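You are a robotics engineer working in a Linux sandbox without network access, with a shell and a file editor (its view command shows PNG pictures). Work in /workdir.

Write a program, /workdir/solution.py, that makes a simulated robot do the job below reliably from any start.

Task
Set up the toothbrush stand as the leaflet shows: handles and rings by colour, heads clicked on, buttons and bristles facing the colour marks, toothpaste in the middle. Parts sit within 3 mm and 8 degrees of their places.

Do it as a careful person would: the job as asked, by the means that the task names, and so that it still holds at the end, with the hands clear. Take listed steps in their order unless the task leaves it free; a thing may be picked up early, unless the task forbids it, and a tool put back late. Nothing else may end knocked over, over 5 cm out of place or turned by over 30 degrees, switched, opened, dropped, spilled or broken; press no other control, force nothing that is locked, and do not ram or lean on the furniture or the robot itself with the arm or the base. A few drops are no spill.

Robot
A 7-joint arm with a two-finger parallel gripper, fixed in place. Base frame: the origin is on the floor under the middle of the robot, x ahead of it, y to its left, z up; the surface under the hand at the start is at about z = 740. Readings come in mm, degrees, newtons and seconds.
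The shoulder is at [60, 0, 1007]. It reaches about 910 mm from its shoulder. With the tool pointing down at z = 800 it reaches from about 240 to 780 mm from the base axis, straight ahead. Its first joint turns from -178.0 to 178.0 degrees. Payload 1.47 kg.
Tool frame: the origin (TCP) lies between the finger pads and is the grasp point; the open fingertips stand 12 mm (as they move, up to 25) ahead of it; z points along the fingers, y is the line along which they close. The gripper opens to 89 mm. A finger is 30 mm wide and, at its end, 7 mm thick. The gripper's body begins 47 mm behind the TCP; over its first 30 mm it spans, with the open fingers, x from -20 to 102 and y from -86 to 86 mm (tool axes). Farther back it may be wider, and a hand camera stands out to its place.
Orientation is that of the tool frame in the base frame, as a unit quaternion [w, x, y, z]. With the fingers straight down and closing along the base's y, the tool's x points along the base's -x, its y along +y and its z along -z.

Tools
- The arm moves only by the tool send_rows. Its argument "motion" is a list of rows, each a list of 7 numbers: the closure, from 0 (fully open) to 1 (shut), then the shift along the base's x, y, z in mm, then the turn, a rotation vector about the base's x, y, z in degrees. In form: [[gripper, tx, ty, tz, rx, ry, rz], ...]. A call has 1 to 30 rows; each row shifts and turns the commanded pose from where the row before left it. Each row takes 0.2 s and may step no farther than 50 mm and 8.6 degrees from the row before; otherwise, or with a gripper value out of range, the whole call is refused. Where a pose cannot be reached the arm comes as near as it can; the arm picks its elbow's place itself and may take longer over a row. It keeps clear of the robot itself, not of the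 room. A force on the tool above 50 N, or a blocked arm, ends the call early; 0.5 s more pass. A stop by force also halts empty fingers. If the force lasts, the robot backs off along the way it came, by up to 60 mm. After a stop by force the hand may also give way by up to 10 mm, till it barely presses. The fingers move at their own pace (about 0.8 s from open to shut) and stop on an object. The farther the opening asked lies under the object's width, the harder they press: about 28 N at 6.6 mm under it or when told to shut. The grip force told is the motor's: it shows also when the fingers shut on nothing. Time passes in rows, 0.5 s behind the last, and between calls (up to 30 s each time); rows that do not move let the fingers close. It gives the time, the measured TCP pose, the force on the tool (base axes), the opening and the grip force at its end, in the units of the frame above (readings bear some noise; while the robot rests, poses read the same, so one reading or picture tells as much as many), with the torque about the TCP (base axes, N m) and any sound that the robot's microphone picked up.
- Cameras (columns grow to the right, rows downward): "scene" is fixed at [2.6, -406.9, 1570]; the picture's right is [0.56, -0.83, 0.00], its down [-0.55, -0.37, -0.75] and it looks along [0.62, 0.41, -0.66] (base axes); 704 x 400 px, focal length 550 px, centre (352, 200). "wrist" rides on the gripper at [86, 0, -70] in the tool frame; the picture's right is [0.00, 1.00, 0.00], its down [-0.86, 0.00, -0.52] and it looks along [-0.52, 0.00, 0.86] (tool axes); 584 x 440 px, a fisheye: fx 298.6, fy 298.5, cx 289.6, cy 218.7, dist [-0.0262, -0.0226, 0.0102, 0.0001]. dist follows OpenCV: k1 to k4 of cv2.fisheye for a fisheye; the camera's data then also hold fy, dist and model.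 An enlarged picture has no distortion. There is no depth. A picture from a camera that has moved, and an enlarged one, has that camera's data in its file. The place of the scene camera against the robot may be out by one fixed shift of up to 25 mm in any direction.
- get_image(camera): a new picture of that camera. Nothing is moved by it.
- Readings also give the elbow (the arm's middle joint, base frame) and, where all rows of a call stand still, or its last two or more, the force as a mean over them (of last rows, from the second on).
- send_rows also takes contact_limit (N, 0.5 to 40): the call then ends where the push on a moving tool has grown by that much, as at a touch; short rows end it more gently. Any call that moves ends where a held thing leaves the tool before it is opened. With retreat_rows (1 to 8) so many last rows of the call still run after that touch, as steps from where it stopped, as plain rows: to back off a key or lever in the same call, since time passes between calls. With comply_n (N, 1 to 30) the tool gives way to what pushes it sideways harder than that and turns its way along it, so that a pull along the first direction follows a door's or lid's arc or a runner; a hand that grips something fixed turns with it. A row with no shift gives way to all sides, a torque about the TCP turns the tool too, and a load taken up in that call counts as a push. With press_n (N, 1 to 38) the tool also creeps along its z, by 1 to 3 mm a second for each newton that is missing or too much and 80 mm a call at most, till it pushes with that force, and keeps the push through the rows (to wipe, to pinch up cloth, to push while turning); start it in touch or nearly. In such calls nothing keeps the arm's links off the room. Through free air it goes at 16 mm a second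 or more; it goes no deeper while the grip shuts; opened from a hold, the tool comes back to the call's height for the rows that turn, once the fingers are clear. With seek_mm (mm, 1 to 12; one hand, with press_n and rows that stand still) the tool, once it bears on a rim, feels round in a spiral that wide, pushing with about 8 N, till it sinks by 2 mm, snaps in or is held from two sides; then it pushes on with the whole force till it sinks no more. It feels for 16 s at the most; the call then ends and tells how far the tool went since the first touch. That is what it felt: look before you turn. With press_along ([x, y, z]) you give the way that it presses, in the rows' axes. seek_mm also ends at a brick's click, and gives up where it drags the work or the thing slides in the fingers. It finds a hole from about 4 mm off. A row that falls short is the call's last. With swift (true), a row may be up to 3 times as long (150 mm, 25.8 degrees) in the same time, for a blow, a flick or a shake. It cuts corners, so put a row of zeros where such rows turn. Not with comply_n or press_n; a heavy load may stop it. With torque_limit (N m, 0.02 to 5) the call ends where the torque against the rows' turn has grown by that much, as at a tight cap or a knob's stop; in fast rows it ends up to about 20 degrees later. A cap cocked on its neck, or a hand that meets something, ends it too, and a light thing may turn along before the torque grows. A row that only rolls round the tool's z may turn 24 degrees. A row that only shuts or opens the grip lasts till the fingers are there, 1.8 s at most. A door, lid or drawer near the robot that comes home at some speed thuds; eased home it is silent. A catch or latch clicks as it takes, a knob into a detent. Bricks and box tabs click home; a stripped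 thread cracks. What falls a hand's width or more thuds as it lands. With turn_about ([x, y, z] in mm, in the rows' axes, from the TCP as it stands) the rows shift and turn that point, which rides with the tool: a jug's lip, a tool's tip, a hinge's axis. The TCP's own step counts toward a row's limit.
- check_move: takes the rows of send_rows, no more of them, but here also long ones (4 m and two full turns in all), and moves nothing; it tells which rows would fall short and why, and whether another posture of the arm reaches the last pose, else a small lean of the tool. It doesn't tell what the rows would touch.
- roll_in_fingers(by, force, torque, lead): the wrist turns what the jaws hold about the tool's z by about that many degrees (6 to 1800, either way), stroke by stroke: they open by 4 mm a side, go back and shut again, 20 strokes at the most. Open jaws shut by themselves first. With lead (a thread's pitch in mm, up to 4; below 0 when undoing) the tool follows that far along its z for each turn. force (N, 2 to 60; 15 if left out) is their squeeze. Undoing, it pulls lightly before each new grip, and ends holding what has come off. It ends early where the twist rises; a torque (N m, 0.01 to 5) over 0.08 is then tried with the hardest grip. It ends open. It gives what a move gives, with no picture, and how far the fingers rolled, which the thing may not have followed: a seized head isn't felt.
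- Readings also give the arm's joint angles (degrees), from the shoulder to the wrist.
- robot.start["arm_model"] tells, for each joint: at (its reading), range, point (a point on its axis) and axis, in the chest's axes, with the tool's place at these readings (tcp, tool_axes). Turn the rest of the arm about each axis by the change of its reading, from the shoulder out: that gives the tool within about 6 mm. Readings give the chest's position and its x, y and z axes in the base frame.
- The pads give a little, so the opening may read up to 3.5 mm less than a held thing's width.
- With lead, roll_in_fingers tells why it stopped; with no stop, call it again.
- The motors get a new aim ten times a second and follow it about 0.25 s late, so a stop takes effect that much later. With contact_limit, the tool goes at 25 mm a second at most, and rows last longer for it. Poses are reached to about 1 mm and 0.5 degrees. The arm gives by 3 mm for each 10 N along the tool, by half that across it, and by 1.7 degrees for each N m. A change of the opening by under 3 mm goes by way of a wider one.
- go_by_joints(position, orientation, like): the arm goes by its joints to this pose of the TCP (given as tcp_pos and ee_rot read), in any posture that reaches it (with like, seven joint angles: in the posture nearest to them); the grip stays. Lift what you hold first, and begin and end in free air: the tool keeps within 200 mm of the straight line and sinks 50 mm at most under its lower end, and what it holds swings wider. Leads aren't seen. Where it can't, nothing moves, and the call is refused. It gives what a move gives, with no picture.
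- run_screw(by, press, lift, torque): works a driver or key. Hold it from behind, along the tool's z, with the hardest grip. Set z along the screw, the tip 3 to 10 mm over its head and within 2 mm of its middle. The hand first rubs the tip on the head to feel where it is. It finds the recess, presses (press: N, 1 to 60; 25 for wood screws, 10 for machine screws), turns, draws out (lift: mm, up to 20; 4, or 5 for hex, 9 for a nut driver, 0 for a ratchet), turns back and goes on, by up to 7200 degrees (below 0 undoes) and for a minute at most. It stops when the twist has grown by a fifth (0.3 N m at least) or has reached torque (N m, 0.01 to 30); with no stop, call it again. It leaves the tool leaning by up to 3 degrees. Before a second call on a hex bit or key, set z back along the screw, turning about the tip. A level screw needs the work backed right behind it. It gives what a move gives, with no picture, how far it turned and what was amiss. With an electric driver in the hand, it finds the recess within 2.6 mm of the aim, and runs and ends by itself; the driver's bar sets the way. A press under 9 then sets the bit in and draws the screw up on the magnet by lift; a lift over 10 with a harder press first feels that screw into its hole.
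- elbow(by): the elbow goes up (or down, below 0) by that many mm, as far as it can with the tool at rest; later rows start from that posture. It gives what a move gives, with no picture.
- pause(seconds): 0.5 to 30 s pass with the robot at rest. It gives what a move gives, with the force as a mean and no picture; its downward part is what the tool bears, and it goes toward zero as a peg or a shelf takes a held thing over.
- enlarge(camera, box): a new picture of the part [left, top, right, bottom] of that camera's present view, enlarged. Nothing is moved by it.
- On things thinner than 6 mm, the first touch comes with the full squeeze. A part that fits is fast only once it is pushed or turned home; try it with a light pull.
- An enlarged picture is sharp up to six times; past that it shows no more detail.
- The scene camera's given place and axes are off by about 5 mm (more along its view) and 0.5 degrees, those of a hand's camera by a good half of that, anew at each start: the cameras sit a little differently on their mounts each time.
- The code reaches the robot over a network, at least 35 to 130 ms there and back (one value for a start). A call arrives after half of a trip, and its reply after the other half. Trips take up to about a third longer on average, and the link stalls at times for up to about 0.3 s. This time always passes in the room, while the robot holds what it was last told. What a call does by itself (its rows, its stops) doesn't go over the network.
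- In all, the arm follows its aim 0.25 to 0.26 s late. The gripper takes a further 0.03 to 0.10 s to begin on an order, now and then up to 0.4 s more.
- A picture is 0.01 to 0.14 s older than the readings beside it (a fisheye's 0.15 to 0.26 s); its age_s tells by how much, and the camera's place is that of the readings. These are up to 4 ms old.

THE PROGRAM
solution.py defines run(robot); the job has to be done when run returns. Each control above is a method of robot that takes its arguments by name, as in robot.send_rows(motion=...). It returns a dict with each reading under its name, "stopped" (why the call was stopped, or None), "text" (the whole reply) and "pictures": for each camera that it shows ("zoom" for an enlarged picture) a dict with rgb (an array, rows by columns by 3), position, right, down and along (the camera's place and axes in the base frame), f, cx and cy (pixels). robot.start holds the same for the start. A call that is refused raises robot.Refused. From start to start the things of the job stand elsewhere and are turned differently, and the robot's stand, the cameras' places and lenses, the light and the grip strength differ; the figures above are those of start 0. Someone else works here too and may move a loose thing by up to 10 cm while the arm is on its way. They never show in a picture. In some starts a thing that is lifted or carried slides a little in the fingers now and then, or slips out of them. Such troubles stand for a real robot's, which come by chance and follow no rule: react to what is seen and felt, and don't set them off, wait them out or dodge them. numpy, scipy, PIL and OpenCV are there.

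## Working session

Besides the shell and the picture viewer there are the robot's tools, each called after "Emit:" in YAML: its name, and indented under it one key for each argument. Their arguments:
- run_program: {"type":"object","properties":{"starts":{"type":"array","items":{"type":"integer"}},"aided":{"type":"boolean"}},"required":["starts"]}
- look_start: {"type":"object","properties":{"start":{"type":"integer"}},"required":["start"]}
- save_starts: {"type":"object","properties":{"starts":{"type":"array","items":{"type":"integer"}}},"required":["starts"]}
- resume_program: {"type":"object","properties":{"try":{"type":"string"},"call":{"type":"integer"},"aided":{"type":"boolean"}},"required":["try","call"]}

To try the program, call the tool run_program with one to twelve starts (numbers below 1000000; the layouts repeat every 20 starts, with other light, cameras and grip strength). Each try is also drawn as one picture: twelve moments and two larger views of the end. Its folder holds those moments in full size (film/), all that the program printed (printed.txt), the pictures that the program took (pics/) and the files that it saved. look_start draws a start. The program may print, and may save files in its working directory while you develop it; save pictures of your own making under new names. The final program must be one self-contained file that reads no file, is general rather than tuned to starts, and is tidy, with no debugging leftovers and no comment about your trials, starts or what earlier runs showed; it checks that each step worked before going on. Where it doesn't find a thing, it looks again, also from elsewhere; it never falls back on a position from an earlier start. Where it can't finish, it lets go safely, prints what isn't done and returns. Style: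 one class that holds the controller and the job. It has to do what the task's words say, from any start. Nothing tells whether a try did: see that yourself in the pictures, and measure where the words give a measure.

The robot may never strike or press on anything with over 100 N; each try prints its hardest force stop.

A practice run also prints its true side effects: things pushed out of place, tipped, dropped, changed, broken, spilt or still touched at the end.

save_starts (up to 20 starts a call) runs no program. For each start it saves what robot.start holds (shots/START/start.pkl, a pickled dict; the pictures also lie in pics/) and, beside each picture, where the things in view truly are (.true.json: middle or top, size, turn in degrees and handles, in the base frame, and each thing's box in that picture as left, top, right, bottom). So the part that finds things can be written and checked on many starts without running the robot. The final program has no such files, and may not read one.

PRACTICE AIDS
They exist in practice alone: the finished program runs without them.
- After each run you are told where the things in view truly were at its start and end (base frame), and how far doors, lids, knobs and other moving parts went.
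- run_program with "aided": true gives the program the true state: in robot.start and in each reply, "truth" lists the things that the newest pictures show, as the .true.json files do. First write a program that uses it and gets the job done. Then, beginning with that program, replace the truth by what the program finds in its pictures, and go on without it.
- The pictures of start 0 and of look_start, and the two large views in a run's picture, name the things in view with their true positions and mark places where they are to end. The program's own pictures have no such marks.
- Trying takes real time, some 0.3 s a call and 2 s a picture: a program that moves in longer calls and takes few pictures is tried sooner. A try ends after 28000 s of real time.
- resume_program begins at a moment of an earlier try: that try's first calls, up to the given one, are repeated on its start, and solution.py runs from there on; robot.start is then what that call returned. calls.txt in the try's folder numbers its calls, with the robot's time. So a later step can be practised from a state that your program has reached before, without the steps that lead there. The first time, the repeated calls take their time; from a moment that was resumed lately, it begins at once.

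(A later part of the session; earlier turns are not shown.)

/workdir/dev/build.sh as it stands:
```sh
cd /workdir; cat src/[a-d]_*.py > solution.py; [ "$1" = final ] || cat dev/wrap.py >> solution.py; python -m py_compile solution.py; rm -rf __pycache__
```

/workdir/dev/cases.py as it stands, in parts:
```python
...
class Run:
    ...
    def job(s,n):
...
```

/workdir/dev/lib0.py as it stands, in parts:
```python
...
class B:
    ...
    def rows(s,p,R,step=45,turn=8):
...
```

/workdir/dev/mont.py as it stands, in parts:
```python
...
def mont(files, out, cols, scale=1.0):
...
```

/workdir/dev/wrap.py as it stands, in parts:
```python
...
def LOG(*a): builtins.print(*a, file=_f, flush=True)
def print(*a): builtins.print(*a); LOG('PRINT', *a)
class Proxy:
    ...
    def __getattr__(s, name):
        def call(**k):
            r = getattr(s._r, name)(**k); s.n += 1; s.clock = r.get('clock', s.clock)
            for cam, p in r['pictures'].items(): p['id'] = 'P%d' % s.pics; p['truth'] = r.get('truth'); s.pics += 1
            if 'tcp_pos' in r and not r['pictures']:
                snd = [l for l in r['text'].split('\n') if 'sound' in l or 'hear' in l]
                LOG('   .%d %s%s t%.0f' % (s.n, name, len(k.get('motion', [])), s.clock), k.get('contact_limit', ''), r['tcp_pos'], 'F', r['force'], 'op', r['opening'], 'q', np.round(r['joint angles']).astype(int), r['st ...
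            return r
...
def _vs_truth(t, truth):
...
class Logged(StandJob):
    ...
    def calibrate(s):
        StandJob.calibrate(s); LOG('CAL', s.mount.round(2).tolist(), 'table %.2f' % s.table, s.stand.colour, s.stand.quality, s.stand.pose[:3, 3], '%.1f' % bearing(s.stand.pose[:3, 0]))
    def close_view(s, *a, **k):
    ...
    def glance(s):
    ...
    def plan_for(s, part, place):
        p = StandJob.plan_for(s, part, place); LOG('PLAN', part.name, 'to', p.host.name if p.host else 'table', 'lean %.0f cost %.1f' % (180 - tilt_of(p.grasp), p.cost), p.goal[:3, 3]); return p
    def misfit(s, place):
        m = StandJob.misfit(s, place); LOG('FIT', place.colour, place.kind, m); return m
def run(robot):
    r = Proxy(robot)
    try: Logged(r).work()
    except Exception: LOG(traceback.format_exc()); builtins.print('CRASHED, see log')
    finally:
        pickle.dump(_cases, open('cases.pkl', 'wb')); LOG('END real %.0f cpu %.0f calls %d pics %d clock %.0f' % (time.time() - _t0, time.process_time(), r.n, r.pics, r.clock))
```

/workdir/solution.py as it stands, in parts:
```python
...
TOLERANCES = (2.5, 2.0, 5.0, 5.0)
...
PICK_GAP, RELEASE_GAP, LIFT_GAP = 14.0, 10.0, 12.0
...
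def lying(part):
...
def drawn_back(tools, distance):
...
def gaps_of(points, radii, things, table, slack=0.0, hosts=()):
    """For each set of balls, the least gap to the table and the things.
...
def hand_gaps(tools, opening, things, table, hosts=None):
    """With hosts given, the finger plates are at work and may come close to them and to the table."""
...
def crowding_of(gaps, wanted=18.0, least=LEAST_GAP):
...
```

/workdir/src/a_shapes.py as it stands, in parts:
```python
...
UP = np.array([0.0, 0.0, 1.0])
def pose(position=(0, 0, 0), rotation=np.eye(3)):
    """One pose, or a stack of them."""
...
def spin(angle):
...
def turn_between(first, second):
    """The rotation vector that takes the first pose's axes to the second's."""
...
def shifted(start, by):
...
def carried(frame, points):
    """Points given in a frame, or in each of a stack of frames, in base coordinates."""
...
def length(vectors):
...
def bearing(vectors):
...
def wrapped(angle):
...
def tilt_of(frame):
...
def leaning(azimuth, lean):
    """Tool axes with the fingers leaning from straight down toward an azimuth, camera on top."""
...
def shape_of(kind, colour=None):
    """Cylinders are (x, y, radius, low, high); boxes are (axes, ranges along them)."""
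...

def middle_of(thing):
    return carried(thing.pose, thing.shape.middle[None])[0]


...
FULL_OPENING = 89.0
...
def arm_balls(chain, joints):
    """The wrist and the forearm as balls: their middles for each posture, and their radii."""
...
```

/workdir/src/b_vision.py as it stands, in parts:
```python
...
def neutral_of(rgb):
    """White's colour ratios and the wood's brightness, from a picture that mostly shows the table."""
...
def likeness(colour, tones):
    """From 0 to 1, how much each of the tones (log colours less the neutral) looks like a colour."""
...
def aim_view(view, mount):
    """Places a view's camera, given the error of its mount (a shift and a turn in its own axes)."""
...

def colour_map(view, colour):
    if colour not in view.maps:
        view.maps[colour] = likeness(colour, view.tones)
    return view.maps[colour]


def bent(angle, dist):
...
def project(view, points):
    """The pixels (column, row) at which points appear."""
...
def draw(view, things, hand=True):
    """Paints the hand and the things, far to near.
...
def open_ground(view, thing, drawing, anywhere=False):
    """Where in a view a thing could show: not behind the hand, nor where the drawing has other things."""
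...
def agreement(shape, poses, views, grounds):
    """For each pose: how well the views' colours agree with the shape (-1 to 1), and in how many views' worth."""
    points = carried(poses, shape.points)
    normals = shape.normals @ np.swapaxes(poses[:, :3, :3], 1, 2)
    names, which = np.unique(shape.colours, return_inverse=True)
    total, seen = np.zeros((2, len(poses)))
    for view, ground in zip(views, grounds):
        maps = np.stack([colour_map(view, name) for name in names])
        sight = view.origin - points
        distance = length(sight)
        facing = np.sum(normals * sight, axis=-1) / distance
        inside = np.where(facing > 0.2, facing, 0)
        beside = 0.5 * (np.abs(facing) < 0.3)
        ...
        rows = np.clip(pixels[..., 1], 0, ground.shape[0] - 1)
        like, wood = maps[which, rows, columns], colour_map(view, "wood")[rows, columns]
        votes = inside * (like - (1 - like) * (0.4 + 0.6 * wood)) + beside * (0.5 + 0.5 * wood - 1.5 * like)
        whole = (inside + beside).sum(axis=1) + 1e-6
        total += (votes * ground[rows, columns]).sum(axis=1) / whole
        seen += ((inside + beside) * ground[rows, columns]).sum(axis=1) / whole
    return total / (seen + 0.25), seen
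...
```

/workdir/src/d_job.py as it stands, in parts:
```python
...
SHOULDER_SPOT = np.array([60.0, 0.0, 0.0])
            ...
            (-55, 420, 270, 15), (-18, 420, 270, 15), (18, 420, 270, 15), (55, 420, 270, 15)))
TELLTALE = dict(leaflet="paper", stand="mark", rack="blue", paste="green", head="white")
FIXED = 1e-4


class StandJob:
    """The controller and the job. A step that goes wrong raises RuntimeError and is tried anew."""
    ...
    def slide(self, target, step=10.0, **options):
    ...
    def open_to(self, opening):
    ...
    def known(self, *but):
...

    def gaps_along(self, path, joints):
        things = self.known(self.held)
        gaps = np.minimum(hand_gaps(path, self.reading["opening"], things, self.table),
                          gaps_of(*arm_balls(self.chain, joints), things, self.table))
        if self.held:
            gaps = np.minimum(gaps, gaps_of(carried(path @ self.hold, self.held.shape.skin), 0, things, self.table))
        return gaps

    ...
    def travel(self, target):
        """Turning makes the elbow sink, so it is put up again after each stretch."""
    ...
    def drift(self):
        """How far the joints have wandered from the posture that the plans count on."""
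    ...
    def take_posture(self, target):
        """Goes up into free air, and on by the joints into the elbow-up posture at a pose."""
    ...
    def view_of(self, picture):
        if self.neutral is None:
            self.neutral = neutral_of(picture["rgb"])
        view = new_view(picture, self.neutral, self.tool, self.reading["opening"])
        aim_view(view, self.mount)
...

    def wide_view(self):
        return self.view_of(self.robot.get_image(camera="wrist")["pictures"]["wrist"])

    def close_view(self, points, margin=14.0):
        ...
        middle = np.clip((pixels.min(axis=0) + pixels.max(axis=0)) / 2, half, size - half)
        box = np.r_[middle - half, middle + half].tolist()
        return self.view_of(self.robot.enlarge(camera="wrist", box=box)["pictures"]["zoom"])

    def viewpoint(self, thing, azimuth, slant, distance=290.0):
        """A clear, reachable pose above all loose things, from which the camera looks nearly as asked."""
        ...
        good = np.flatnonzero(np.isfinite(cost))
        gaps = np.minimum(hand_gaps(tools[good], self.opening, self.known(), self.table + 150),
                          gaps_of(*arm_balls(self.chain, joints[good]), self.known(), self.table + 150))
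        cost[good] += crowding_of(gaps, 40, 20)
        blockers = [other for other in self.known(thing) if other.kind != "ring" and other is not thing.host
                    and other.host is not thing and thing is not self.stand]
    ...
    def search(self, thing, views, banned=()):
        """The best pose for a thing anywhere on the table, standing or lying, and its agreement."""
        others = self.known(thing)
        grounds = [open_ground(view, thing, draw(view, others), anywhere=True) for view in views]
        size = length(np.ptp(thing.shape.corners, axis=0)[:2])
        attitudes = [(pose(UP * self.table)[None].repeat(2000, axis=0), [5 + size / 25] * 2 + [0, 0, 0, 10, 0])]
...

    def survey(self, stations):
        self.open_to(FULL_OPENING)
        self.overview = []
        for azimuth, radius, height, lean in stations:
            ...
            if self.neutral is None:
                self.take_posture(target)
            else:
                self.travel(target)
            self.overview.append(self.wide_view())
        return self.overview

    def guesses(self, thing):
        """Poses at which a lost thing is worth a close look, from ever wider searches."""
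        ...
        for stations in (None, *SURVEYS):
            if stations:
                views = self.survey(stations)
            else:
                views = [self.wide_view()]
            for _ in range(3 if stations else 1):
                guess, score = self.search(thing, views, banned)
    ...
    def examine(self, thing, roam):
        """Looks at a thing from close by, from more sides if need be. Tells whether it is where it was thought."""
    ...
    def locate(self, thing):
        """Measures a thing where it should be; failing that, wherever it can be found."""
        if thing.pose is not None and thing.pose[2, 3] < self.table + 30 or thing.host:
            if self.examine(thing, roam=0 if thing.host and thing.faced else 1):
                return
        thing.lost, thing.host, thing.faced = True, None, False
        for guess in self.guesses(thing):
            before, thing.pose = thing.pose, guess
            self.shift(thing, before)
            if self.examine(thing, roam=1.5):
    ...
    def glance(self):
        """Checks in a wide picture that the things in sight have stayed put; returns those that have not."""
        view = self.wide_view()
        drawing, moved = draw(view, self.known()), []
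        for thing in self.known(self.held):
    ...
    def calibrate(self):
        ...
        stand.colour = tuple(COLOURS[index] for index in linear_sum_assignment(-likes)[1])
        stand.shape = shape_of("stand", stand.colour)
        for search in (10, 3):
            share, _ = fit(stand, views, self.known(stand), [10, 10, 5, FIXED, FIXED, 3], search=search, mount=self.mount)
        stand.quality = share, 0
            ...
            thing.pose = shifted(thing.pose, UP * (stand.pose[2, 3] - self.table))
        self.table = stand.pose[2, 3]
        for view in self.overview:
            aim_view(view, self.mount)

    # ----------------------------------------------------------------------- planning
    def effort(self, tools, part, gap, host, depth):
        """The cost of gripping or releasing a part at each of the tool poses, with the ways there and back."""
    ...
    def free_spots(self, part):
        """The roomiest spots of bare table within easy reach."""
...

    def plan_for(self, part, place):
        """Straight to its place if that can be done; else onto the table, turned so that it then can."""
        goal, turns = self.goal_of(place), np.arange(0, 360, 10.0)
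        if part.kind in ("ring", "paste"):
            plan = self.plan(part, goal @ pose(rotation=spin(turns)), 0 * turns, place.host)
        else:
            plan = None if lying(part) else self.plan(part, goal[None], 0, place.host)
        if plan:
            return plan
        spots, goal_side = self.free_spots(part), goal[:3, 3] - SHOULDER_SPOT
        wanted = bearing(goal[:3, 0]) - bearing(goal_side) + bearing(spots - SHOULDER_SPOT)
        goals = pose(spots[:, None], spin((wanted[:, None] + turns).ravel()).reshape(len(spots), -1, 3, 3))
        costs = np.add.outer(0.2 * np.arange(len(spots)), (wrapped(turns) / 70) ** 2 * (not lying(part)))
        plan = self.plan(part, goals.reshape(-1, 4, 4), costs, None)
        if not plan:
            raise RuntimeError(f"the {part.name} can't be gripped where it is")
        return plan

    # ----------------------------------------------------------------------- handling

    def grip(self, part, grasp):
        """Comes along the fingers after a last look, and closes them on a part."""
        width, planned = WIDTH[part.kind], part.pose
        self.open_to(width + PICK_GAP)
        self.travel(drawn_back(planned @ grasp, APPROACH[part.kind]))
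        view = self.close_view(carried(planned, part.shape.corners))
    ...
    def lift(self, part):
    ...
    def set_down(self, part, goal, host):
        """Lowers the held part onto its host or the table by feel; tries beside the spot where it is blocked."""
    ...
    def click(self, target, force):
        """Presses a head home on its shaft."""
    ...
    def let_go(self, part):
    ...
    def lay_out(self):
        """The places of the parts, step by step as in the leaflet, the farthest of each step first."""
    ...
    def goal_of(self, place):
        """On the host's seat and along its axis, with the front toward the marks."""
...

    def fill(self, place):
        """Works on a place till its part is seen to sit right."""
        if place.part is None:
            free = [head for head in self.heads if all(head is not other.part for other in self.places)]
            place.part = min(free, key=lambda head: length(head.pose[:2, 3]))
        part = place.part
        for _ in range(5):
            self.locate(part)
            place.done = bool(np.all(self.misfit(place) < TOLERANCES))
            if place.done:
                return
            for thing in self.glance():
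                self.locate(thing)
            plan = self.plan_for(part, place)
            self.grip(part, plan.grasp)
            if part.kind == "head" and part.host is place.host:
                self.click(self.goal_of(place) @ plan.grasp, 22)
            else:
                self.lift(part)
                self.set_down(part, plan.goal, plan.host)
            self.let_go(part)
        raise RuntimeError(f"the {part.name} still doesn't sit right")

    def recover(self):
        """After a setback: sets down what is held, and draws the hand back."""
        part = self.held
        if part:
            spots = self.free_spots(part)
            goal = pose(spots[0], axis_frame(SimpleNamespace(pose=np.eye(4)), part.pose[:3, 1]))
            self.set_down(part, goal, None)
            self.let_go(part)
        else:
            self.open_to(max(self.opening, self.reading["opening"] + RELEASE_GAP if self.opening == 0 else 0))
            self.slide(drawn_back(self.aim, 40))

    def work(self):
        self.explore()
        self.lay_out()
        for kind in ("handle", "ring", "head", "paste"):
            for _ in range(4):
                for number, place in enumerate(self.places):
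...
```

View /workdir/view/a.png

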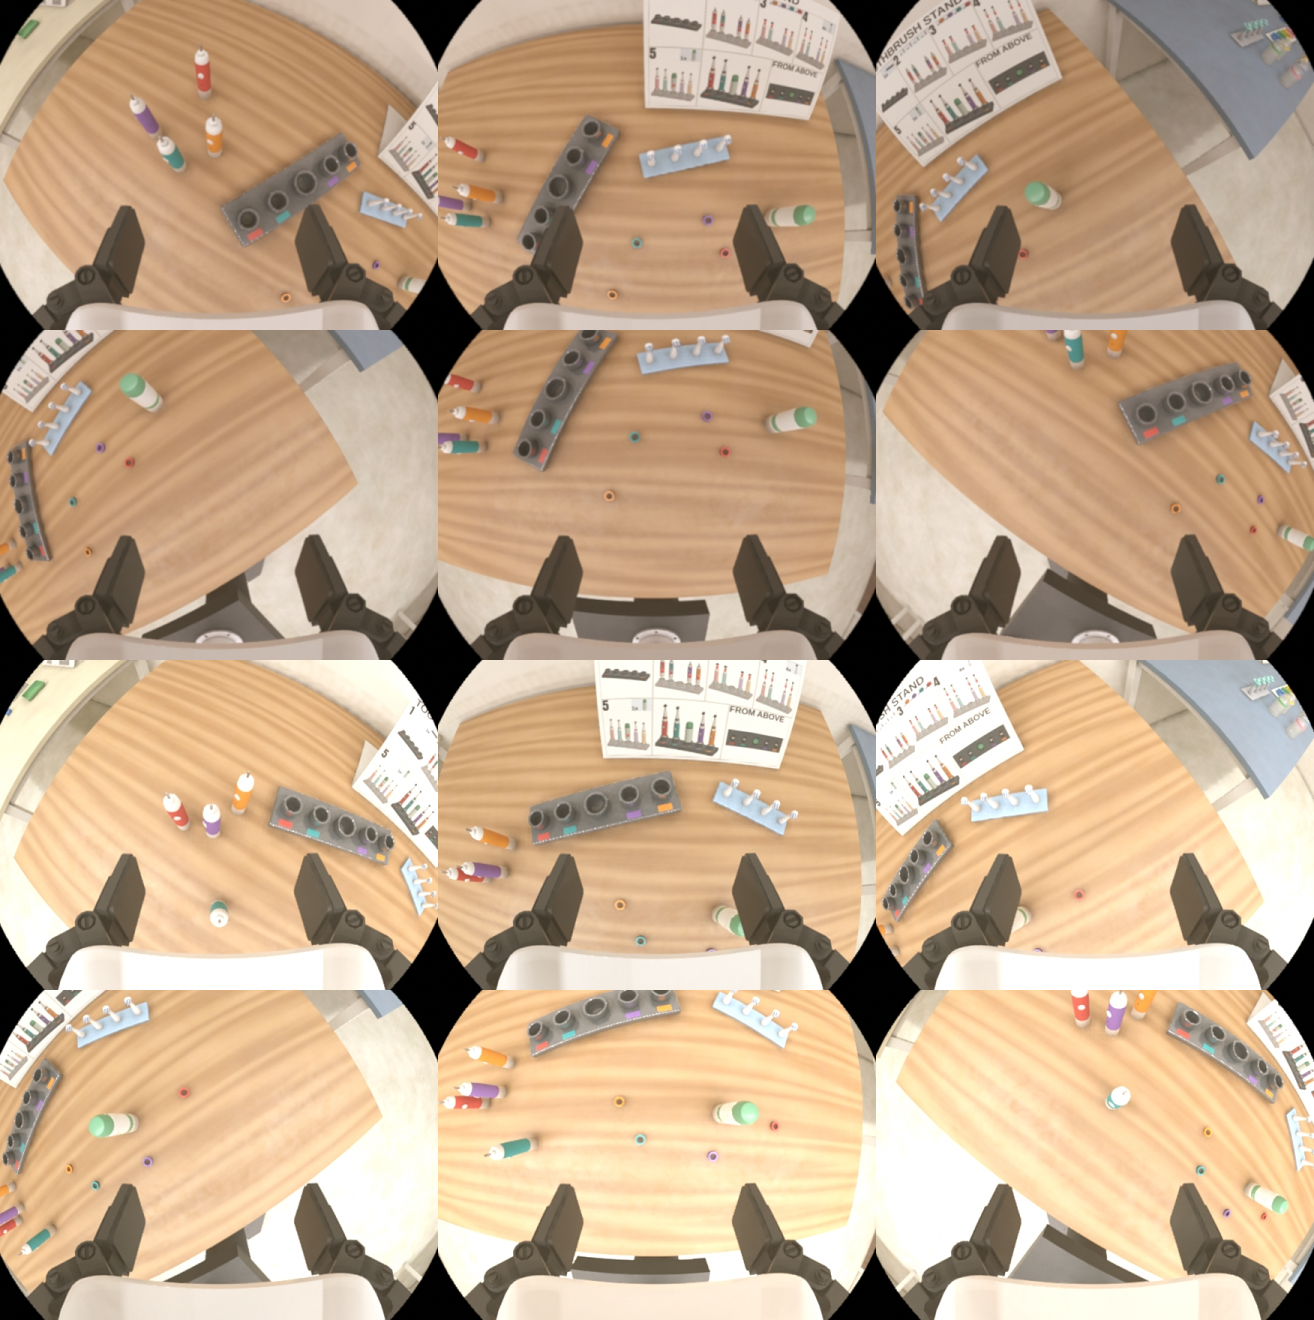

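```bash
cd /workdir; python - <<'E'
import re
def sub(f,a,b,n=1):
    s=open(f).read(); assert s.count(a)>=1,(f,a); open(f,'w').write(s.replace(a,b) if n==0 else s.replace(a,b,n))
B='src/b_vision.py'; D='src/d_job.py'
sub(B,'''        view.maps[colour] = likeness(colour, view.tones)
''','''        view.maps[colour] = likeness(colour, view.tones)
        if colour == "paper":
            view.maps[colour] *= printed(view)
''')
sub(B,'''def colour_map(view, colour):''','''def printed(view):
    """From 0 to 1, how much fine dark detail there is round each pixel."""
    brightness = view.tones[..., 2]
    ink = cv2.morphologyEx(brightness, cv2.MORPH_BLACKHAT, np.ones((9, 9))) > 0.12
    return np.clip(cv2.blur(ink.astype(np.float32), (71, 71)) / 0.05, 0, 1)


def colour_map(view, colour):''')
sub(B,'''    points = carried(poses, shape.points)
    normals = shape.normals @ np.swapaxes(poses[:, :3, :3], 1, 2)
    names, which = np.unique(shape.colours, return_inverse=True)
    total, seen = np.zeros((2, len(poses)))
    for view, ground in zip(views, grounds):
        maps = np.stack([colour_map(view, name) for name in names])
        sight = view.origin - points
''','''    all_points = carried(poses, shape.points)
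    all_normals = shape.normals @ np.swapaxes(poses[:, :3, :3], 1, 2)
    names, which = np.unique(shape.colours, return_inverse=True)
    total, seen = np.zeros((2, len(poses)))
    for view, ground in zip(views, grounds):
        samples = project(view, all_points[:, ::16])
        framed = ((samples > 0) & (samples < ground.shape[::-1])).all(axis=2).any(axis=1)
        points, normals = all_points[framed], all_normals[framed]
        sight = view.origin - points
''')
sub(B,'''        like, wood = maps[which, rows, columns], colour_map(view, "wood")[rows, columns]
''','''        like, wood = np.zeros(rows.shape), colour_map(view, "wood")[rows, columns]
        for number, name in enumerate(names):
            like[:, which == number] = colour_map(view, name)[rows[:, which == number], columns[:, which == number]]
''')
sub(B,'''        total += (votes''','''        total[framed] += (votes''')
sub(B,'''        seen += ((inside''','''        seen[framed] += ((inside''')
sub(D,'''TELLTALE =''','''TILES = ([40, 0, 310, 270], [274, 0, 544, 270])
TELLTALE =''')
sub(D,'''        if self.neutral is None:
            self.neutral = neutral_of(picture["rgb"])
        view =''','''        view =''')
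sub(D,'''    def wide_view(self):
        return self.view_of(self.robot.get_image(camera="wrist")["pictures"]["wrist"])
''','''    def wide_picture(self):
        return self.robot.get_image(camera="wrist")["pictures"]["wrist"]

    def enlarged(self, box):
        return self.view_of(self.robot.enlarge(camera="wrist", box=box)["pictures"]["zoom"])
''')
sub(D,'''        box = np.r_[middle - half, middle + half].tolist()
        return self.view_of(self.robot.enlarge(camera="wrist", box=box)["pictures"]["zoom"])
''','''        return self.enlarged(np.r_[middle - half, middle + half].tolist())
''')
sub(D,'''                self.take_posture(target)
            else:
                self.travel(target)
            self.overview.append(self.wide_view())
''','''                self.take_posture(target)
                self.neutral = neutral_of(self.wide_picture()["rgb"])
            else:
                self.travel(target)
            self.overview += [self.enlarged(box) for box in TILES]
''')
sub(D,'''            if stations:
                views = self.survey(stations)
            else:
                views = [self.wide_view()]
''','''            views = self.survey(stations) if stations else [self.enlarged(box) for box in TILES]
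''')
sub(D,'''        view = self.wide_view()
        drawing, moved''','''        view = self.view_of(self.wide_picture())
        drawing, moved''')
sub(D,'''    def survey(self, stations):
        self.open_to(FULL_OPENING)
''','''    def survey(self, stations):
''')
sub(D,'''        gaps = np.minimum(hand_gaps(tools[good], self.opening, self.known(), self.table + 150),
                          gaps_of(*arm_balls(self.chain, joints[good]), self.known(), self.table + 150))
        cost[good] += crowding_of(gaps, 40, 20)
        blockers = [other for other in self.known(thing) if''','''        cost[good] += crowding_of(self.gaps_along(tools[good], joints[good], 150), 40, 20)
        blockers = [other for other in self.known(thing, self.held) if''')
sub(D,'''    def gaps_along(self, path, joints):
        things = self.known(self.held)
        gaps = np.minimum(hand_gaps(path, self.reading["opening"], things, self.table),
                          gaps_of(*arm_balls(self.chain, joints), things, self.table))
        if self.held:
            gaps = np.minimum(gaps, gaps_of(carried(path @ self.hold, self.held.shape.skin), 0, things, self.table))
''','''    def gaps_along(self, path, joints, headroom=0.0):
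        """At each pose, the least gap from the arm, the hand and its load to the things and the table."""
        things, floor = self.known(self.held), self.table + headroom
        gaps = np.minimum(hand_gaps(path, self.reading["opening"], things, floor),
                          gaps_of(*arm_balls(self.chain, joints), things, floor))
        if self.held:
            gaps = np.minimum(gaps, gaps_of(carried(path @ self.hold, self.held.shape.skin), 0, things, floor))
''')
sub(D,'''        if thing.pose is not None and thing.pose[2, 3] < self.table + 30 or thing.host:
            if self.examine(thing, roam=0 if thing.host and thing.faced else 1):
                return
        thing.lost, thing.host, thing.faced = True, None, False
        for guess in self.guesses(thing):
            before, thing.pose = thing.pose, guess
''','''        if not thing.lost and self.examine(thing, roam=0 if thing.host and thing.faced else 1):
            return
        if thing.host:
            self.locate(thing.host)
            if self.examine(thing, roam=1):
                return
        thing.lost, thing.host, thing.faced = True, None, False
        for guess in self.guesses(thing):
            if thing is self.rack and thing.pose is not None and guess[:3, 0] @ thing.pose[:3, 0] < 0:
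                guess = guess @ pose(rotation=spin(180.0))
            before, thing.pose = thing.pose, guess
''')
sub(D,'''        others = self.known(thing)
        grounds = [open_ground(view, thing, draw(view, others), anywhere=True) for view in views]
''','''        others = [other for other in self.known(thing) if not rests_on(other, thing)]
        grounds = [open_ground(view, thing, draw(view, others), anywhere=True) for view in views]
''')
sub('src/a_shapes.py','''def middle_of(thing):''','''def rests_on(thing, base):
    return thing.host is not None and (thing.host is base or rests_on(thing.host, base))


def middle_of(thing):''')
sub(D,'''        stand.shape = shape_of("stand", stand.colour)
''','''        stand.shape = shape_of("stand", stand.colour)
        views += self.overview
''')
sub(D,'''        self.table = stand.pose[2, 3]
        for view in self.overview:
            aim_view(view, self.mount)
''','''        self.table = stand.pose[2, 3]
''')
s=open(D).read()
i=s.index('    def plan_for(self'); k=s.index('    # ----------------------------------------------------------------------- handling')
s=s[:i]+'''    def plan_for(self, part, place):
        """Straight to its place if that can be done; else onto the table, turned so that it then can."""
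        goal = self.goal_of(place)
        if part.kind in ("ring", "paste"):
            plan = self.plan(part, goal @ pose(rotation=spin(TURNS)), 0 * TURNS, place.host)
        else:
            plan = None if lying(part) else self.plan(part, goal[None], 0, place.host)
        if plan:
            return plan
        spots, goal_side = self.free_spots(part), goal[:3, 3] - SHOULDER_SPOT
        wanted = bearing(goal[:3, 0]) - bearing(goal_side) + bearing(spots - SHOULDER_SPOT)
        goals = pose(spots[:, None], spin((wanted[:, None] + TURNS).ravel()).reshape(len(spots), -1, 3, 3))
        costs = np.add.outer(5 + 0.2 * np.arange(len(spots)), (wrapped(TURNS) / 70) ** 2 * (not lying(part)))
        return self.plan(part, goals.reshape(-1, 4, 4), costs, None)

    def easiest_head(self, place):
        """Of the heads that are left, the one that is easiest to bring to a place."""
        free = [head for head in self.heads if all(head is not other.part for other in self.places)]
        for head in free:
            if not head.lost and not head.faced:
                self.locate(head)
        plans = [None if head.lost else self.plan_for(head, place) for head in free]
        return free[np.argmin([plan.cost if plan else np.inf for plan in plans])]

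'''+s[k:]
i=s.index('    def fill(self'); k=s.index('def run(robot)')
s=s[:i]+'''    def fill(self, place):
        """Works on a place till its part is seen to sit right."""
        part = place.part = place.part or self.easiest_head(place)
        for _ in range(5):
            self.locate(part)
            place.done = bool(np.all(self.misfit(place) < TOLERANCES))
            if place.done:
                return
            for thing in self.glance():
                self.locate(thing)
            plan = self.plan_for(part, place)
            if not plan:
                raise RuntimeError(f"the {part.name} can't be gripped where it is")
            self.grip(part, plan.grasp)
            if part.kind == "head" and part.host is place.host:
                target = self.goal_of(place) @ plan.grasp
                self.slide(shifted(target, UP * (self.aim[2, 3] - target[2, 3])), step=6)
                self.click(target, 22)
            else:
                self.lift(part)
                self.set_down(part, plan.goal, plan.host)
            self.let_go(part)
        raise RuntimeError(f"the {part.name} still doesn't sit right")

    def recover(self):
        """After a setback: stands what is held on the table, and draws the hand back."""
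        part = self.held
        if part:
            goals = pose(self.free_spots(part)[:, None], spin(TURNS)).reshape(-1, 4, 4)
            tools = goals @ np.linalg.inv(self.hold)
            costs = self.effort(tools, part, RELEASE_GAP, None, 0) + length(turn_between(tools, self.aim)) / 100
            self.set_down(part, goals[np.argmin(costs)], None)
            self.let_go(part)
        else:
            self.open_to(self.opening or self.reading["opening"] + RELEASE_GAP)
            if self.aim[2, 3] < self.table + 250:
                self.slide(drawn_back(self.aim, 50))
        if self.drift() > 45:
            self.take_posture(pose([500, 0, self.table + 360], leaning(0.0, 22.0)))

    def attempt(self, step, *arguments):
        """Runs a step, and makes things safe if it fails. Tells whether it went through."""
        for action in (lambda: step(*arguments), self.recover, self.recover, self.recover):
            try:
                action()
                return action != self.recover
            except (RuntimeError, self.robot.Refused) as setback:
                print(f"Setback: {setback}.")
        return False

    def set_up(self):
        """Goes through the leaflet's steps; within a step, what fails is taken up again after the rest."""
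        for kind in ("handle", "ring", "head", "paste"):
            for _ in range(4):
                for number, place in enumerate(self.places):
                    earlier = [other for other in self.places[:number] if other.colour == place.colour]
                    if place.kind == kind and not place.done and all(other.done for other in earlier):
                        if not self.attempt(self.fill, place) and kind == "head" and place.part:
                            place.part = place.part if place.part.host is place.host else None

    def inspect(self):
        """Looks at all parts once more, since a later step may have disturbed an earlier one."""
        for place in sorted(self.places, key=lambda each: each.colour):
            if place.done:
                place.done = self.attempt(self.locate, place.part) and bool(np.all(self.misfit(place) < TOLERANCES))

    def work(self):
        if not any(self.attempt(self.explore) for _ in range(3)):
            print("Not done: the stand and the rack were not found, so nothing was set up.")
            return
        self.lay_out()
        for _ in range(3):
            self.set_up()
            self.inspect()
            if all(place.done for place in self.places):
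                break
        self.attempt(self.withdraw)
        undone = [f"{place.colour} {place.kind}" for place in self.places if not place.done]
        print("Not done: " + ", ".join(undone) + "." if undone else "The stand is set up.")

    def withdraw(self):
        if self.held:
            self.recover()
        self.travel(self.viewpoint(self.stand, bearing(self.stand.pose[:3, 3]), 30, 420))


'''+s[k:]
s=s.replace('FIXED = 1e-4\n','FIXED = 1e-4\nTURNS = np.arange(0, 360, 10.0)\n')
open(D,'w').write(s)
W='dev/wrap.py'
sub(W,"p = StandJob.plan_for(s, part, place); LOG('PLAN', part.name, 'to', p.host.name if p.host else 'table', 'lean %.0f cost %.1f' % (180 - tilt_of(p.grasp), p.cost), p.goal[:3, 3]); return p",
"p = StandJob.plan_for(s, part, place); LOG('PLAN', part.name, *(('to', p.host.name if p.host else 'table', 'lean %.0f cost %.1f' % (180 - tilt_of(p.grasp), p.cost), p.goal[:3, 3]) if p else ('NONE',))); return p")
sub(W,"'%.1f' % bearing(s.stand.pose[:3, 0]))","'%.1f' % bearing(s.stand.pose[:3, 0]), _vs_truth(s.stand, [t for v in s.overview for t in v.picture['truth'] or []]))")
sub(W,"s.clock), k.get(","s.clock), 'r%.0f' % (time.time() - _t0), k.get(")
E
sh dev/build.sh; grep -n "wide_view" solution.py
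```

```text
(no output)
```

Emit:
run_program:
  starts: [0,25]
  aided: true

```text
start 0: the program ran to its end; ended at 119 s after 65 calls; force stops 0; side effects: none; picture: runs/012_start0/film.png
truly, at the start (base frame, mm): toothbrush stand middle [666.0, 187.0, 766.0], turned -29.0 degrees; toothpaste dispenser middle [602.0, -242.0, 811.0], turned 50.0 degrees; red toothbrush handle middle [739.0, 458.0, 824.0], turned -73.0 degrees; red ring middle [538.0, -133.0, 744.0], turned 160.0 degrees; teal toothbrush handle middle [575.0, 412.0, 824.0], turned -91.0 degrees; teal ring middle [565.0, 38.0, 744.0], turned 109.0 degrees; purple toothbrush handle middle [606.0, 495.0, 824.0], turned -146.0 degrees; purple ring middle [606.0, -98.0, 744.0], turned 86.0 degrees; orange toothbrush handle middle [638.0, 369.0, 824.0], turned -89.0 degrees; orange ring middle [455.0, 88.0, 744.0], turned 97.0 degrees; brush head middle [717.0, 9.0, 786.0], turned -78.0 degrees; brush head middle [727.0, -36.0, 786.0], turned -78.0 degrees; brush head middle [737.0, -81.0, 786.0], turned -78.0 degrees; brush head middle [747.0, -125.0, 786.0], turned -78.0 degrees
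truly, at the end (base frame, mm): toothbrush stand middle [666.0, 187.0, 766.0], turned -29.0 degrees; toothpaste dispenser middle [602.0, -242.0, 811.0], turned 50.0 degrees; red toothbrush handle middle [739.0, 458.0, 824.0], turned -73.0 degrees; red ring middle [538.0, -133.0, 744.0], turned 160.0 degrees; teal toothbrush handle middle [575.0, 412.0, 824.0], turned -91.0 degrees; teal ring middle [565.0, 38.0, 744.0], turned 109.0 degrees; purple toothbrush handle middle [606.0, 495.0, 824.0], turned -146.0 degrees; purple ring middle [606.0, -98.0, 744.0], turned 86.0 degrees; orange toothbrush handle middle [638.0, 369.0, 824.0], turned -89.0 degrees; orange ring middle [455.0, 88.0, 744.0], turned 97.0 degrees; brush head middle [717.0, 9.0, 786.0], turned -78.0 degrees; brush head middle [727.0, -36.0, 786.0], turned -78.0 degrees; brush head middle [737.0, -81.0, 786.0], turned -78.0 degrees; brush head middle [747.0, -125.0, 786.0], turned -78.0 degrees
Setback: there is no view of the rack.
CRASHED, see log

start 25: the program ran to its end; ended at 233 s after 137 calls; force stops 0; side effects: none; picture: runs/012_start25/film.png
truly, at the start (base frame, mm): toothbrush stand middle [742.0, 114.0, 766.0], turned -76.0 degrees; toothpaste dispenser middle [530.0, -127.0, 811.0], turned -123.0 degrees; red toothbrush handle middle [580.0, 404.0, 824.0], turned -47.0 degrees; red ring middle [510.0, -248.0, 744.0], turned 8.0 degrees; teal toothbrush handle middle [478.0, 260.0, 824.0], turned -99.0 degrees; teal ring middle [480.0, 29.0, 744.0], turned 12.0 degrees; purple toothbrush handle middle [597.0, 346.0, 824.0], turned -114.0 degrees; purple ring middle [448.0, -110.0, 744.0], turned 58.0 degrees; orange toothbrush handle middle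 [664.0, 327.0, 824.0], turned -106.0 degrees; orange ring middle [552.0, 68.0, 744.0], turned -83.0 degrees; brush head middle [773.0, -147.0, 786.0], turned -115.0 degrees; brush head middle [753.0, -188.0, 786.0], turned -115.0 degrees; brush head middle [734.0, -230.0, 786.0], turned -115.0 degrees; brush head middle [714.0, -272.0, 786.0], turned -115.0 degrees
truly, at the end (base frame, mm): toothbrush stand middle [742.0, 114.0, 766.0], turned -76.0 degrees; toothpaste dispenser middle [530.0, -127.0, 811.0], turned -123.0 degrees; red toothbrush handle middle [580.0, 404.0, 824.0], turned -47.0 degrees; red ring middle [510.0, -248.0, 744.0], turned 8.0 degrees; teal toothbrush handle middle [478.0, 260.0, 824.0], turned -99.0 degrees; teal ring middle [480.0, 29.0, 744.0], turned 12.0 degrees; purple toothbrush handle middle [597.0, 346.0, 824.0], turned -114.0 degrees; purple ring middle [448.0, -110.0, 744.0], turned 58.0 degrees; orange toothbrush handle middle [664.0, 327.0, 824.0], turned -106.0 degrees; orange ring middle [552.0, 68.0, 744.0], turned -83.0 degrees; brush head middle [773.0, -147.0, 786.0], turned -115.0 degrees; brush head middle [753.0, -188.0, 786.0], turned -115.0 degrees; brush head middle [734.0, -230.0, 786.0], turned -115.0 degrees; brush head middle [714.0, -272.0, 786.0], turned -115.0 degrees
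Setback: the orange handle is nowhere to be seen.
CRASHED, see log
```

```bash
cd /workdir; for s in 0 25; do grep -v '^   \.' runs/012_start$s/log.txt | cut -c1-220; done
```

```text
S0 leaflet 0.90 [718.8 475.5 740. ] err [-284.3  657.9   -1.1] yaw -174 tilt 0/0
S1 stand 0.65 [659.5 188.6 740. ] err [-6.5  1.6  0. ] yaw -1 tilt 0/0
S2 red handle 0.91 [734.  455.6 740. ] err [-5.5 -2.2 -0.3] yaw -34 tilt 0/0
S3 teal handle 0.75 [571.4 410.1 740. ] err [-4.1 -1.9 -0.3] yaw -0 tilt 0/0
S4 purple handle 0.86 [601.6 493.  740. ] err [-4.9 -2.  -0.3] yaw 54 tilt 0/0
S5 orange handle 0.79 [633.8 366.6 740. ] err [-4.6 -2.1 -0.3] yaw -36 tilt 0/0
S6 paste 0.71 [ 598.1 -240.5  740. ] err [-3.9  1.5  0. ] yaw 0 tilt 0/0
S7 rack 0.92 [ 787.9 -722.3  740. ] err [  53.9 -664.3   -6. ] yaw -109 tilt 0/0
S8 red ring 0.65 [ 534.1 -132.2  740. ] err [-3.9  0.8  0.5] yaw 0 tilt 0/0
S9 teal ring 0.64 [560.   37.6 740. ] err [-5.  -0.4  0.5] yaw 0 tilt 0/0
S10 purple ring 0.72 [601.7 -98.  740. ] err [-4.3 -0.   0.5] yaw 0 tilt 0/0
S11 orange ring 0.34 [454.6  89.1 740. ] err [-0.4  1.1  0.5] yaw 0 tilt 0/0
CAL [-1.58, -2.74, -0.39, -0.06, 0.12, -0.22] table 739.40 ('red', 'teal', 'purple', 'orange') (np.float64(0.7706045071863887), 0) [664.6 188.1 739.4] -28.4 err [-1.4  1.1 -0.6] yaw 1 tilt 0/0
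M19 rack  P19 FAIL q 0.08 0.67 moved [0. 0. 0.] [0. 0. 0.]  ?
S20 rack 0.85 [ 827.1 -745.9  739.4] ?
PRINT Setback: there is no view of the rack.
S21 leaflet 0.94 [734.3 399.3 739.4] err [-268.4  578.    -1.7] yaw -171 tilt 0/0
Traceback (most recent call last):
  File "solution.py", line 1518, in run
    try: Logged(r).work()
         ~~~~~~~~~~~~~~^^
  File "solution.py", line 1444, in work
    if not any(self.attempt(self.explore) for _ in range(3)):
           ~~~^^^^^^^^^^^^^^^^^^^^^^^^^^^^^^^^^^^^^^^^^^^^^^
  File "solution.py", line 1444, in <genexpr>
    if not any(self.attempt(self.explore) for _ in range(3)):
               ~~~~~~~~~~~~^^^^^^^^^^^^^^
  File "solution.py", line 1421, in attempt
    action()
    ~~~~~~^^
  File "solution.py", line 1419, in <lambda>
    for action in (lambda: step(*arguments), self.recover, self.recover, self.recover):
                           ~~~~^^^^^^^^^^^^
  File "solution.py", line 1164, in explore
    guess, score = self.search(thing, views)
                   ~~~~~~~~~~~^^^^^^^^^^^^^^
  File "solution.py", line 1502, in search
    c = s.snap('search', thing, views, a=a, k=k); r = StandJob.search(s, thing, views, *a, **k); c['result'] = r; _cases.append(c)
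                                                      ~~~~~~~~~~~~~~~^^^^^^^^^^^^^^^^^^^^^^^^^^
  File "solution.py", line 1071, in search
    poses = seed_poses(thing.shape, TELLTALE.get(thing.kind, thing.colour), poses, views, grounds, self.random)
  File "solution.py", line 578, in seed_poses
    probes = own[np.arange(len(poses)), np.argmax(facing * random.random(facing.shape), axis=1)]
                                        ~~~~~~~~~^^^^^^^^^^^^^^^^^^^^^^^^^^^^^^^^^^^^^^^^^^^^^^
ValueError: attempt to get argmax of an empty sequence

END real 181 cpu 49 calls 65 pics 34 clock 119
S0 leaflet 0.88 [721.  424.9 740. ] err [-297.   498.9   -1.1] yaw -160 tilt 0/0
S1 stand 0.61 [743.5 112.8 740. ] err [ 1.5 -1.2  0. ] yaw -2 tilt 0/0
S2 red handle 0.71 [580.9 403.3 740. ] err [ 0.5 -1.1 -0.3] yaw 4 tilt 0/0
S3 teal handle 0.66 [478.5 260.5 740. ] err [ 0.8  0.9 -0.3] yaw -121 tilt 0/0
S4 purple handle 0.72 [598.4 347.8 740. ] err [ 1.1  2.1 -0.3] yaw -28 tilt 0/0
S5 orange handle 0.39 [512.2 -39.4 740. ] err [-151.4 -366.7   -0.3] yaw 159 tilt 0/0
S6 paste 0.68 [ 533.1 -126.9  740. ] err [3.1 0.1 0. ] yaw 0 tilt 0/0
S7 rack 0.56 [ 747.8 -207.7  740. ] err [ 2.8  2.3 -6. ] yaw 2 tilt 0/0
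S8 red ring 0.68 [ 509.6 -250.8  740. ] err [-0.4 -2.8  0.5] yaw 0 tilt 0/0
S9 teal ring 0.48 [483.1  29.7 740. ] err [3.1 0.7 0.5] yaw 0 tilt 0/0
S10 purple ring 0.57 [ 449.4 -111.8  740. ] err [ 1.4 -1.8  0.5] yaw 0 tilt 0/0
S11 orange ring 0.44 [554.7  75.2 740. ] err [2.7 7.2 0.5] yaw 0 tilt 0/0
CAL [-2.09, 3.39, -3.56, 0.09, -0.02, -0.08] table 739.74 ('red', 'teal', 'purple', 'orange') (np.float64(0.7579013782941062), 0) [740.6 114.2 739.7] -76.4 err [-1.4  0.2 -0.3] yaw -0 tilt 0/0
M19 rack  P19 ok q 0.46 0.59 moved [-2.5 -0.6  0.2] [ 0.  -0.  -1.6]  err [ 0.2  1.7 -6.1] yaw 0 tilt 0/0
M21 orange handle  P20 FAIL q 0.00 0.39 moved [0. 0. 0.] [0. 0. 0.]  err [-151.4 -366.7   -0.6] yaw 159 tilt 0/0
S22 orange handle 0.70 [492.1  61.3 739.7] err [-171.4 -265.8   -0.6] yaw -179 tilt 0/0
M24 orange handle  P23 FAIL q 0.00 0.50 moved [0. 0. 0.] [0. 0. 0.]  err [-171.4 -265.8   -0.6] yaw -179 tilt 0/0
S25 orange handle 0.66 [756.1 312.3 753.2] err [ 69.2  65.7 -70.3] yaw 122 tilt 90/0
M27 orange handle  P36 FAIL q 0.00 0.33 moved [0. 0. 0.] [0. 0. 0.]  err [ 69.2  65.7 -70.3] yaw 122 tilt 90/0
S28 orange handle 0.71 [571.9 335.  739.7] err [-91.6   8.   -0.6] yaw -164 tilt 0/0
M30 orange handle  P37 FAIL q 0.02 0.52 moved [0. 0. 0.] [0. 0. 0.]  err [-91.6   8.   -0.6] yaw -164 tilt 0/0
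S31 orange handle 0.60 [588.5 304.8 739.7] err [-75.2 -21.9  -0.6] yaw -120 tilt 0/0
M33 orange handle  P38 FAIL q 0.02 0.40 moved [0. 0. 0.] [0. 0. 0.]  err [-75.2 -21.9  -0.6] yaw -120 tilt 0/0
S34 orange handle 0.38 [488.5 156.3 739.7] err [-175.6 -171.2   -0.6] yaw 103 tilt 0/0
M36 orange handle  P55 FAIL q 0.00 0.37 moved [0. 0. 0.] [0. 0. 0.]  err [-175.6 -171.2   -0.6] yaw 103 tilt 0/0
S37 orange handle 0.30 [524.1 114.4 739.7] err [-140.1 -212.2   -0.6] yaw -43 tilt 0/0
M39 orange handle  P56 FAIL q 0.00 0.41 moved [0. 0. 0.] [0. 0. 0.]  err [-140.1 -212.2   -0.6] yaw -43 tilt 0/0
S40 orange handle 0.35 [490.7 152.4 739.7] err [-173.8 -174.7   -0.6] yaw 30 tilt 0/0
M42 orange handle  P57 FAIL q 0.00 0.45 moved [0. 0. 0.] [0. 0. 0.]  err [-173.8 -174.7   -0.6] yaw 30 tilt 0/0
PRINT Setback: the orange handle is nowhere to be seen.
S43 leaflet 0.88 [776.1 340.  739.7] err [-244.9  428.7   -1.4] yaw -173 tilt 0/0
Traceback (most recent call last):
  File "solution.py", line 1518, in run
    try: Logged(r).work()
         ~~~~~~~~~~~~~~^^
  File "solution.py", line 1444, in work
    if not any(self.attempt(self.explore) for _ in range(3)):
           ~~~^^^^^^^^^^^^^^^^^^^^^^^^^^^^^^^^^^^^^^^^^^^^^^
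  File "solution.py", line 1444, in <genexpr>
    if not any(self.attempt(self.explore) for _ in range(3)):
               ~~~~~~~~~~~~^^^^^^^^^^^^^^
  File "solution.py", line 1421, in attempt
    action()
    ~~~~~~^^
  File "solution.py", line 1419, in <lambda>
    for action in (lambda: step(*arguments), self.recover, self.recover, self.recover):
                           ~~~~^^^^^^^^^^^^
  File "solution.py", line 1164, in explore
    guess, score = self.search(thing, views)
                   ~~~~~~~~~~~^^^^^^^^^^^^^^
  File "solution.py", line 1502, in search
    c = s.snap('search', thing, views, a=a, k=k); r = StandJob.search(s, thing, views, *a, **k); c['result'] = r; _cases.append(c)
                                                      ~~~~~~~~~~~~~~~^^^^^^^^^^^^^^^^^^^^^^^^^^
  File "solution.py", line 1071, in search
    poses = seed_poses(thing.shape, TELLTALE.get(thing.kind, thing.colour), poses, views, grounds, self.random)
  File "solution.py", line 578, in seed_poses
    probes = own[np.arange(len(poses)), np.argmax(facing * random.random(facing.shape), axis=1)]
                                        ~~~~~~~~~^^^^^^^^^^^^^^^^^^^^^^^^^^^^^^^^^^^^^^^^^^^^^^
ValueError: attempt to get argmax of an empty sequence

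END real 348 cpu 93 calls 137 pics 70 clock 233
```

```bash
cd /workdir; cat > /tmp/v.py <<'E'
exec(open('/workdir/dev/cases.py').read())
ims=[]
for d in ('012_start0','012_start25'):
    R=Run(d); j,t,V,c=R.job(0)
    print(j.neutral)
    ims+=[v.picture['rgb'][...,::-1] for v in V]
mont(ims,'/workdir/view/a.png',6,.42)
E
python /tmp/v.py
```

```text
[ 0.07 -0.06  5.27]
[ 0.02 -0.04  5.48]
```

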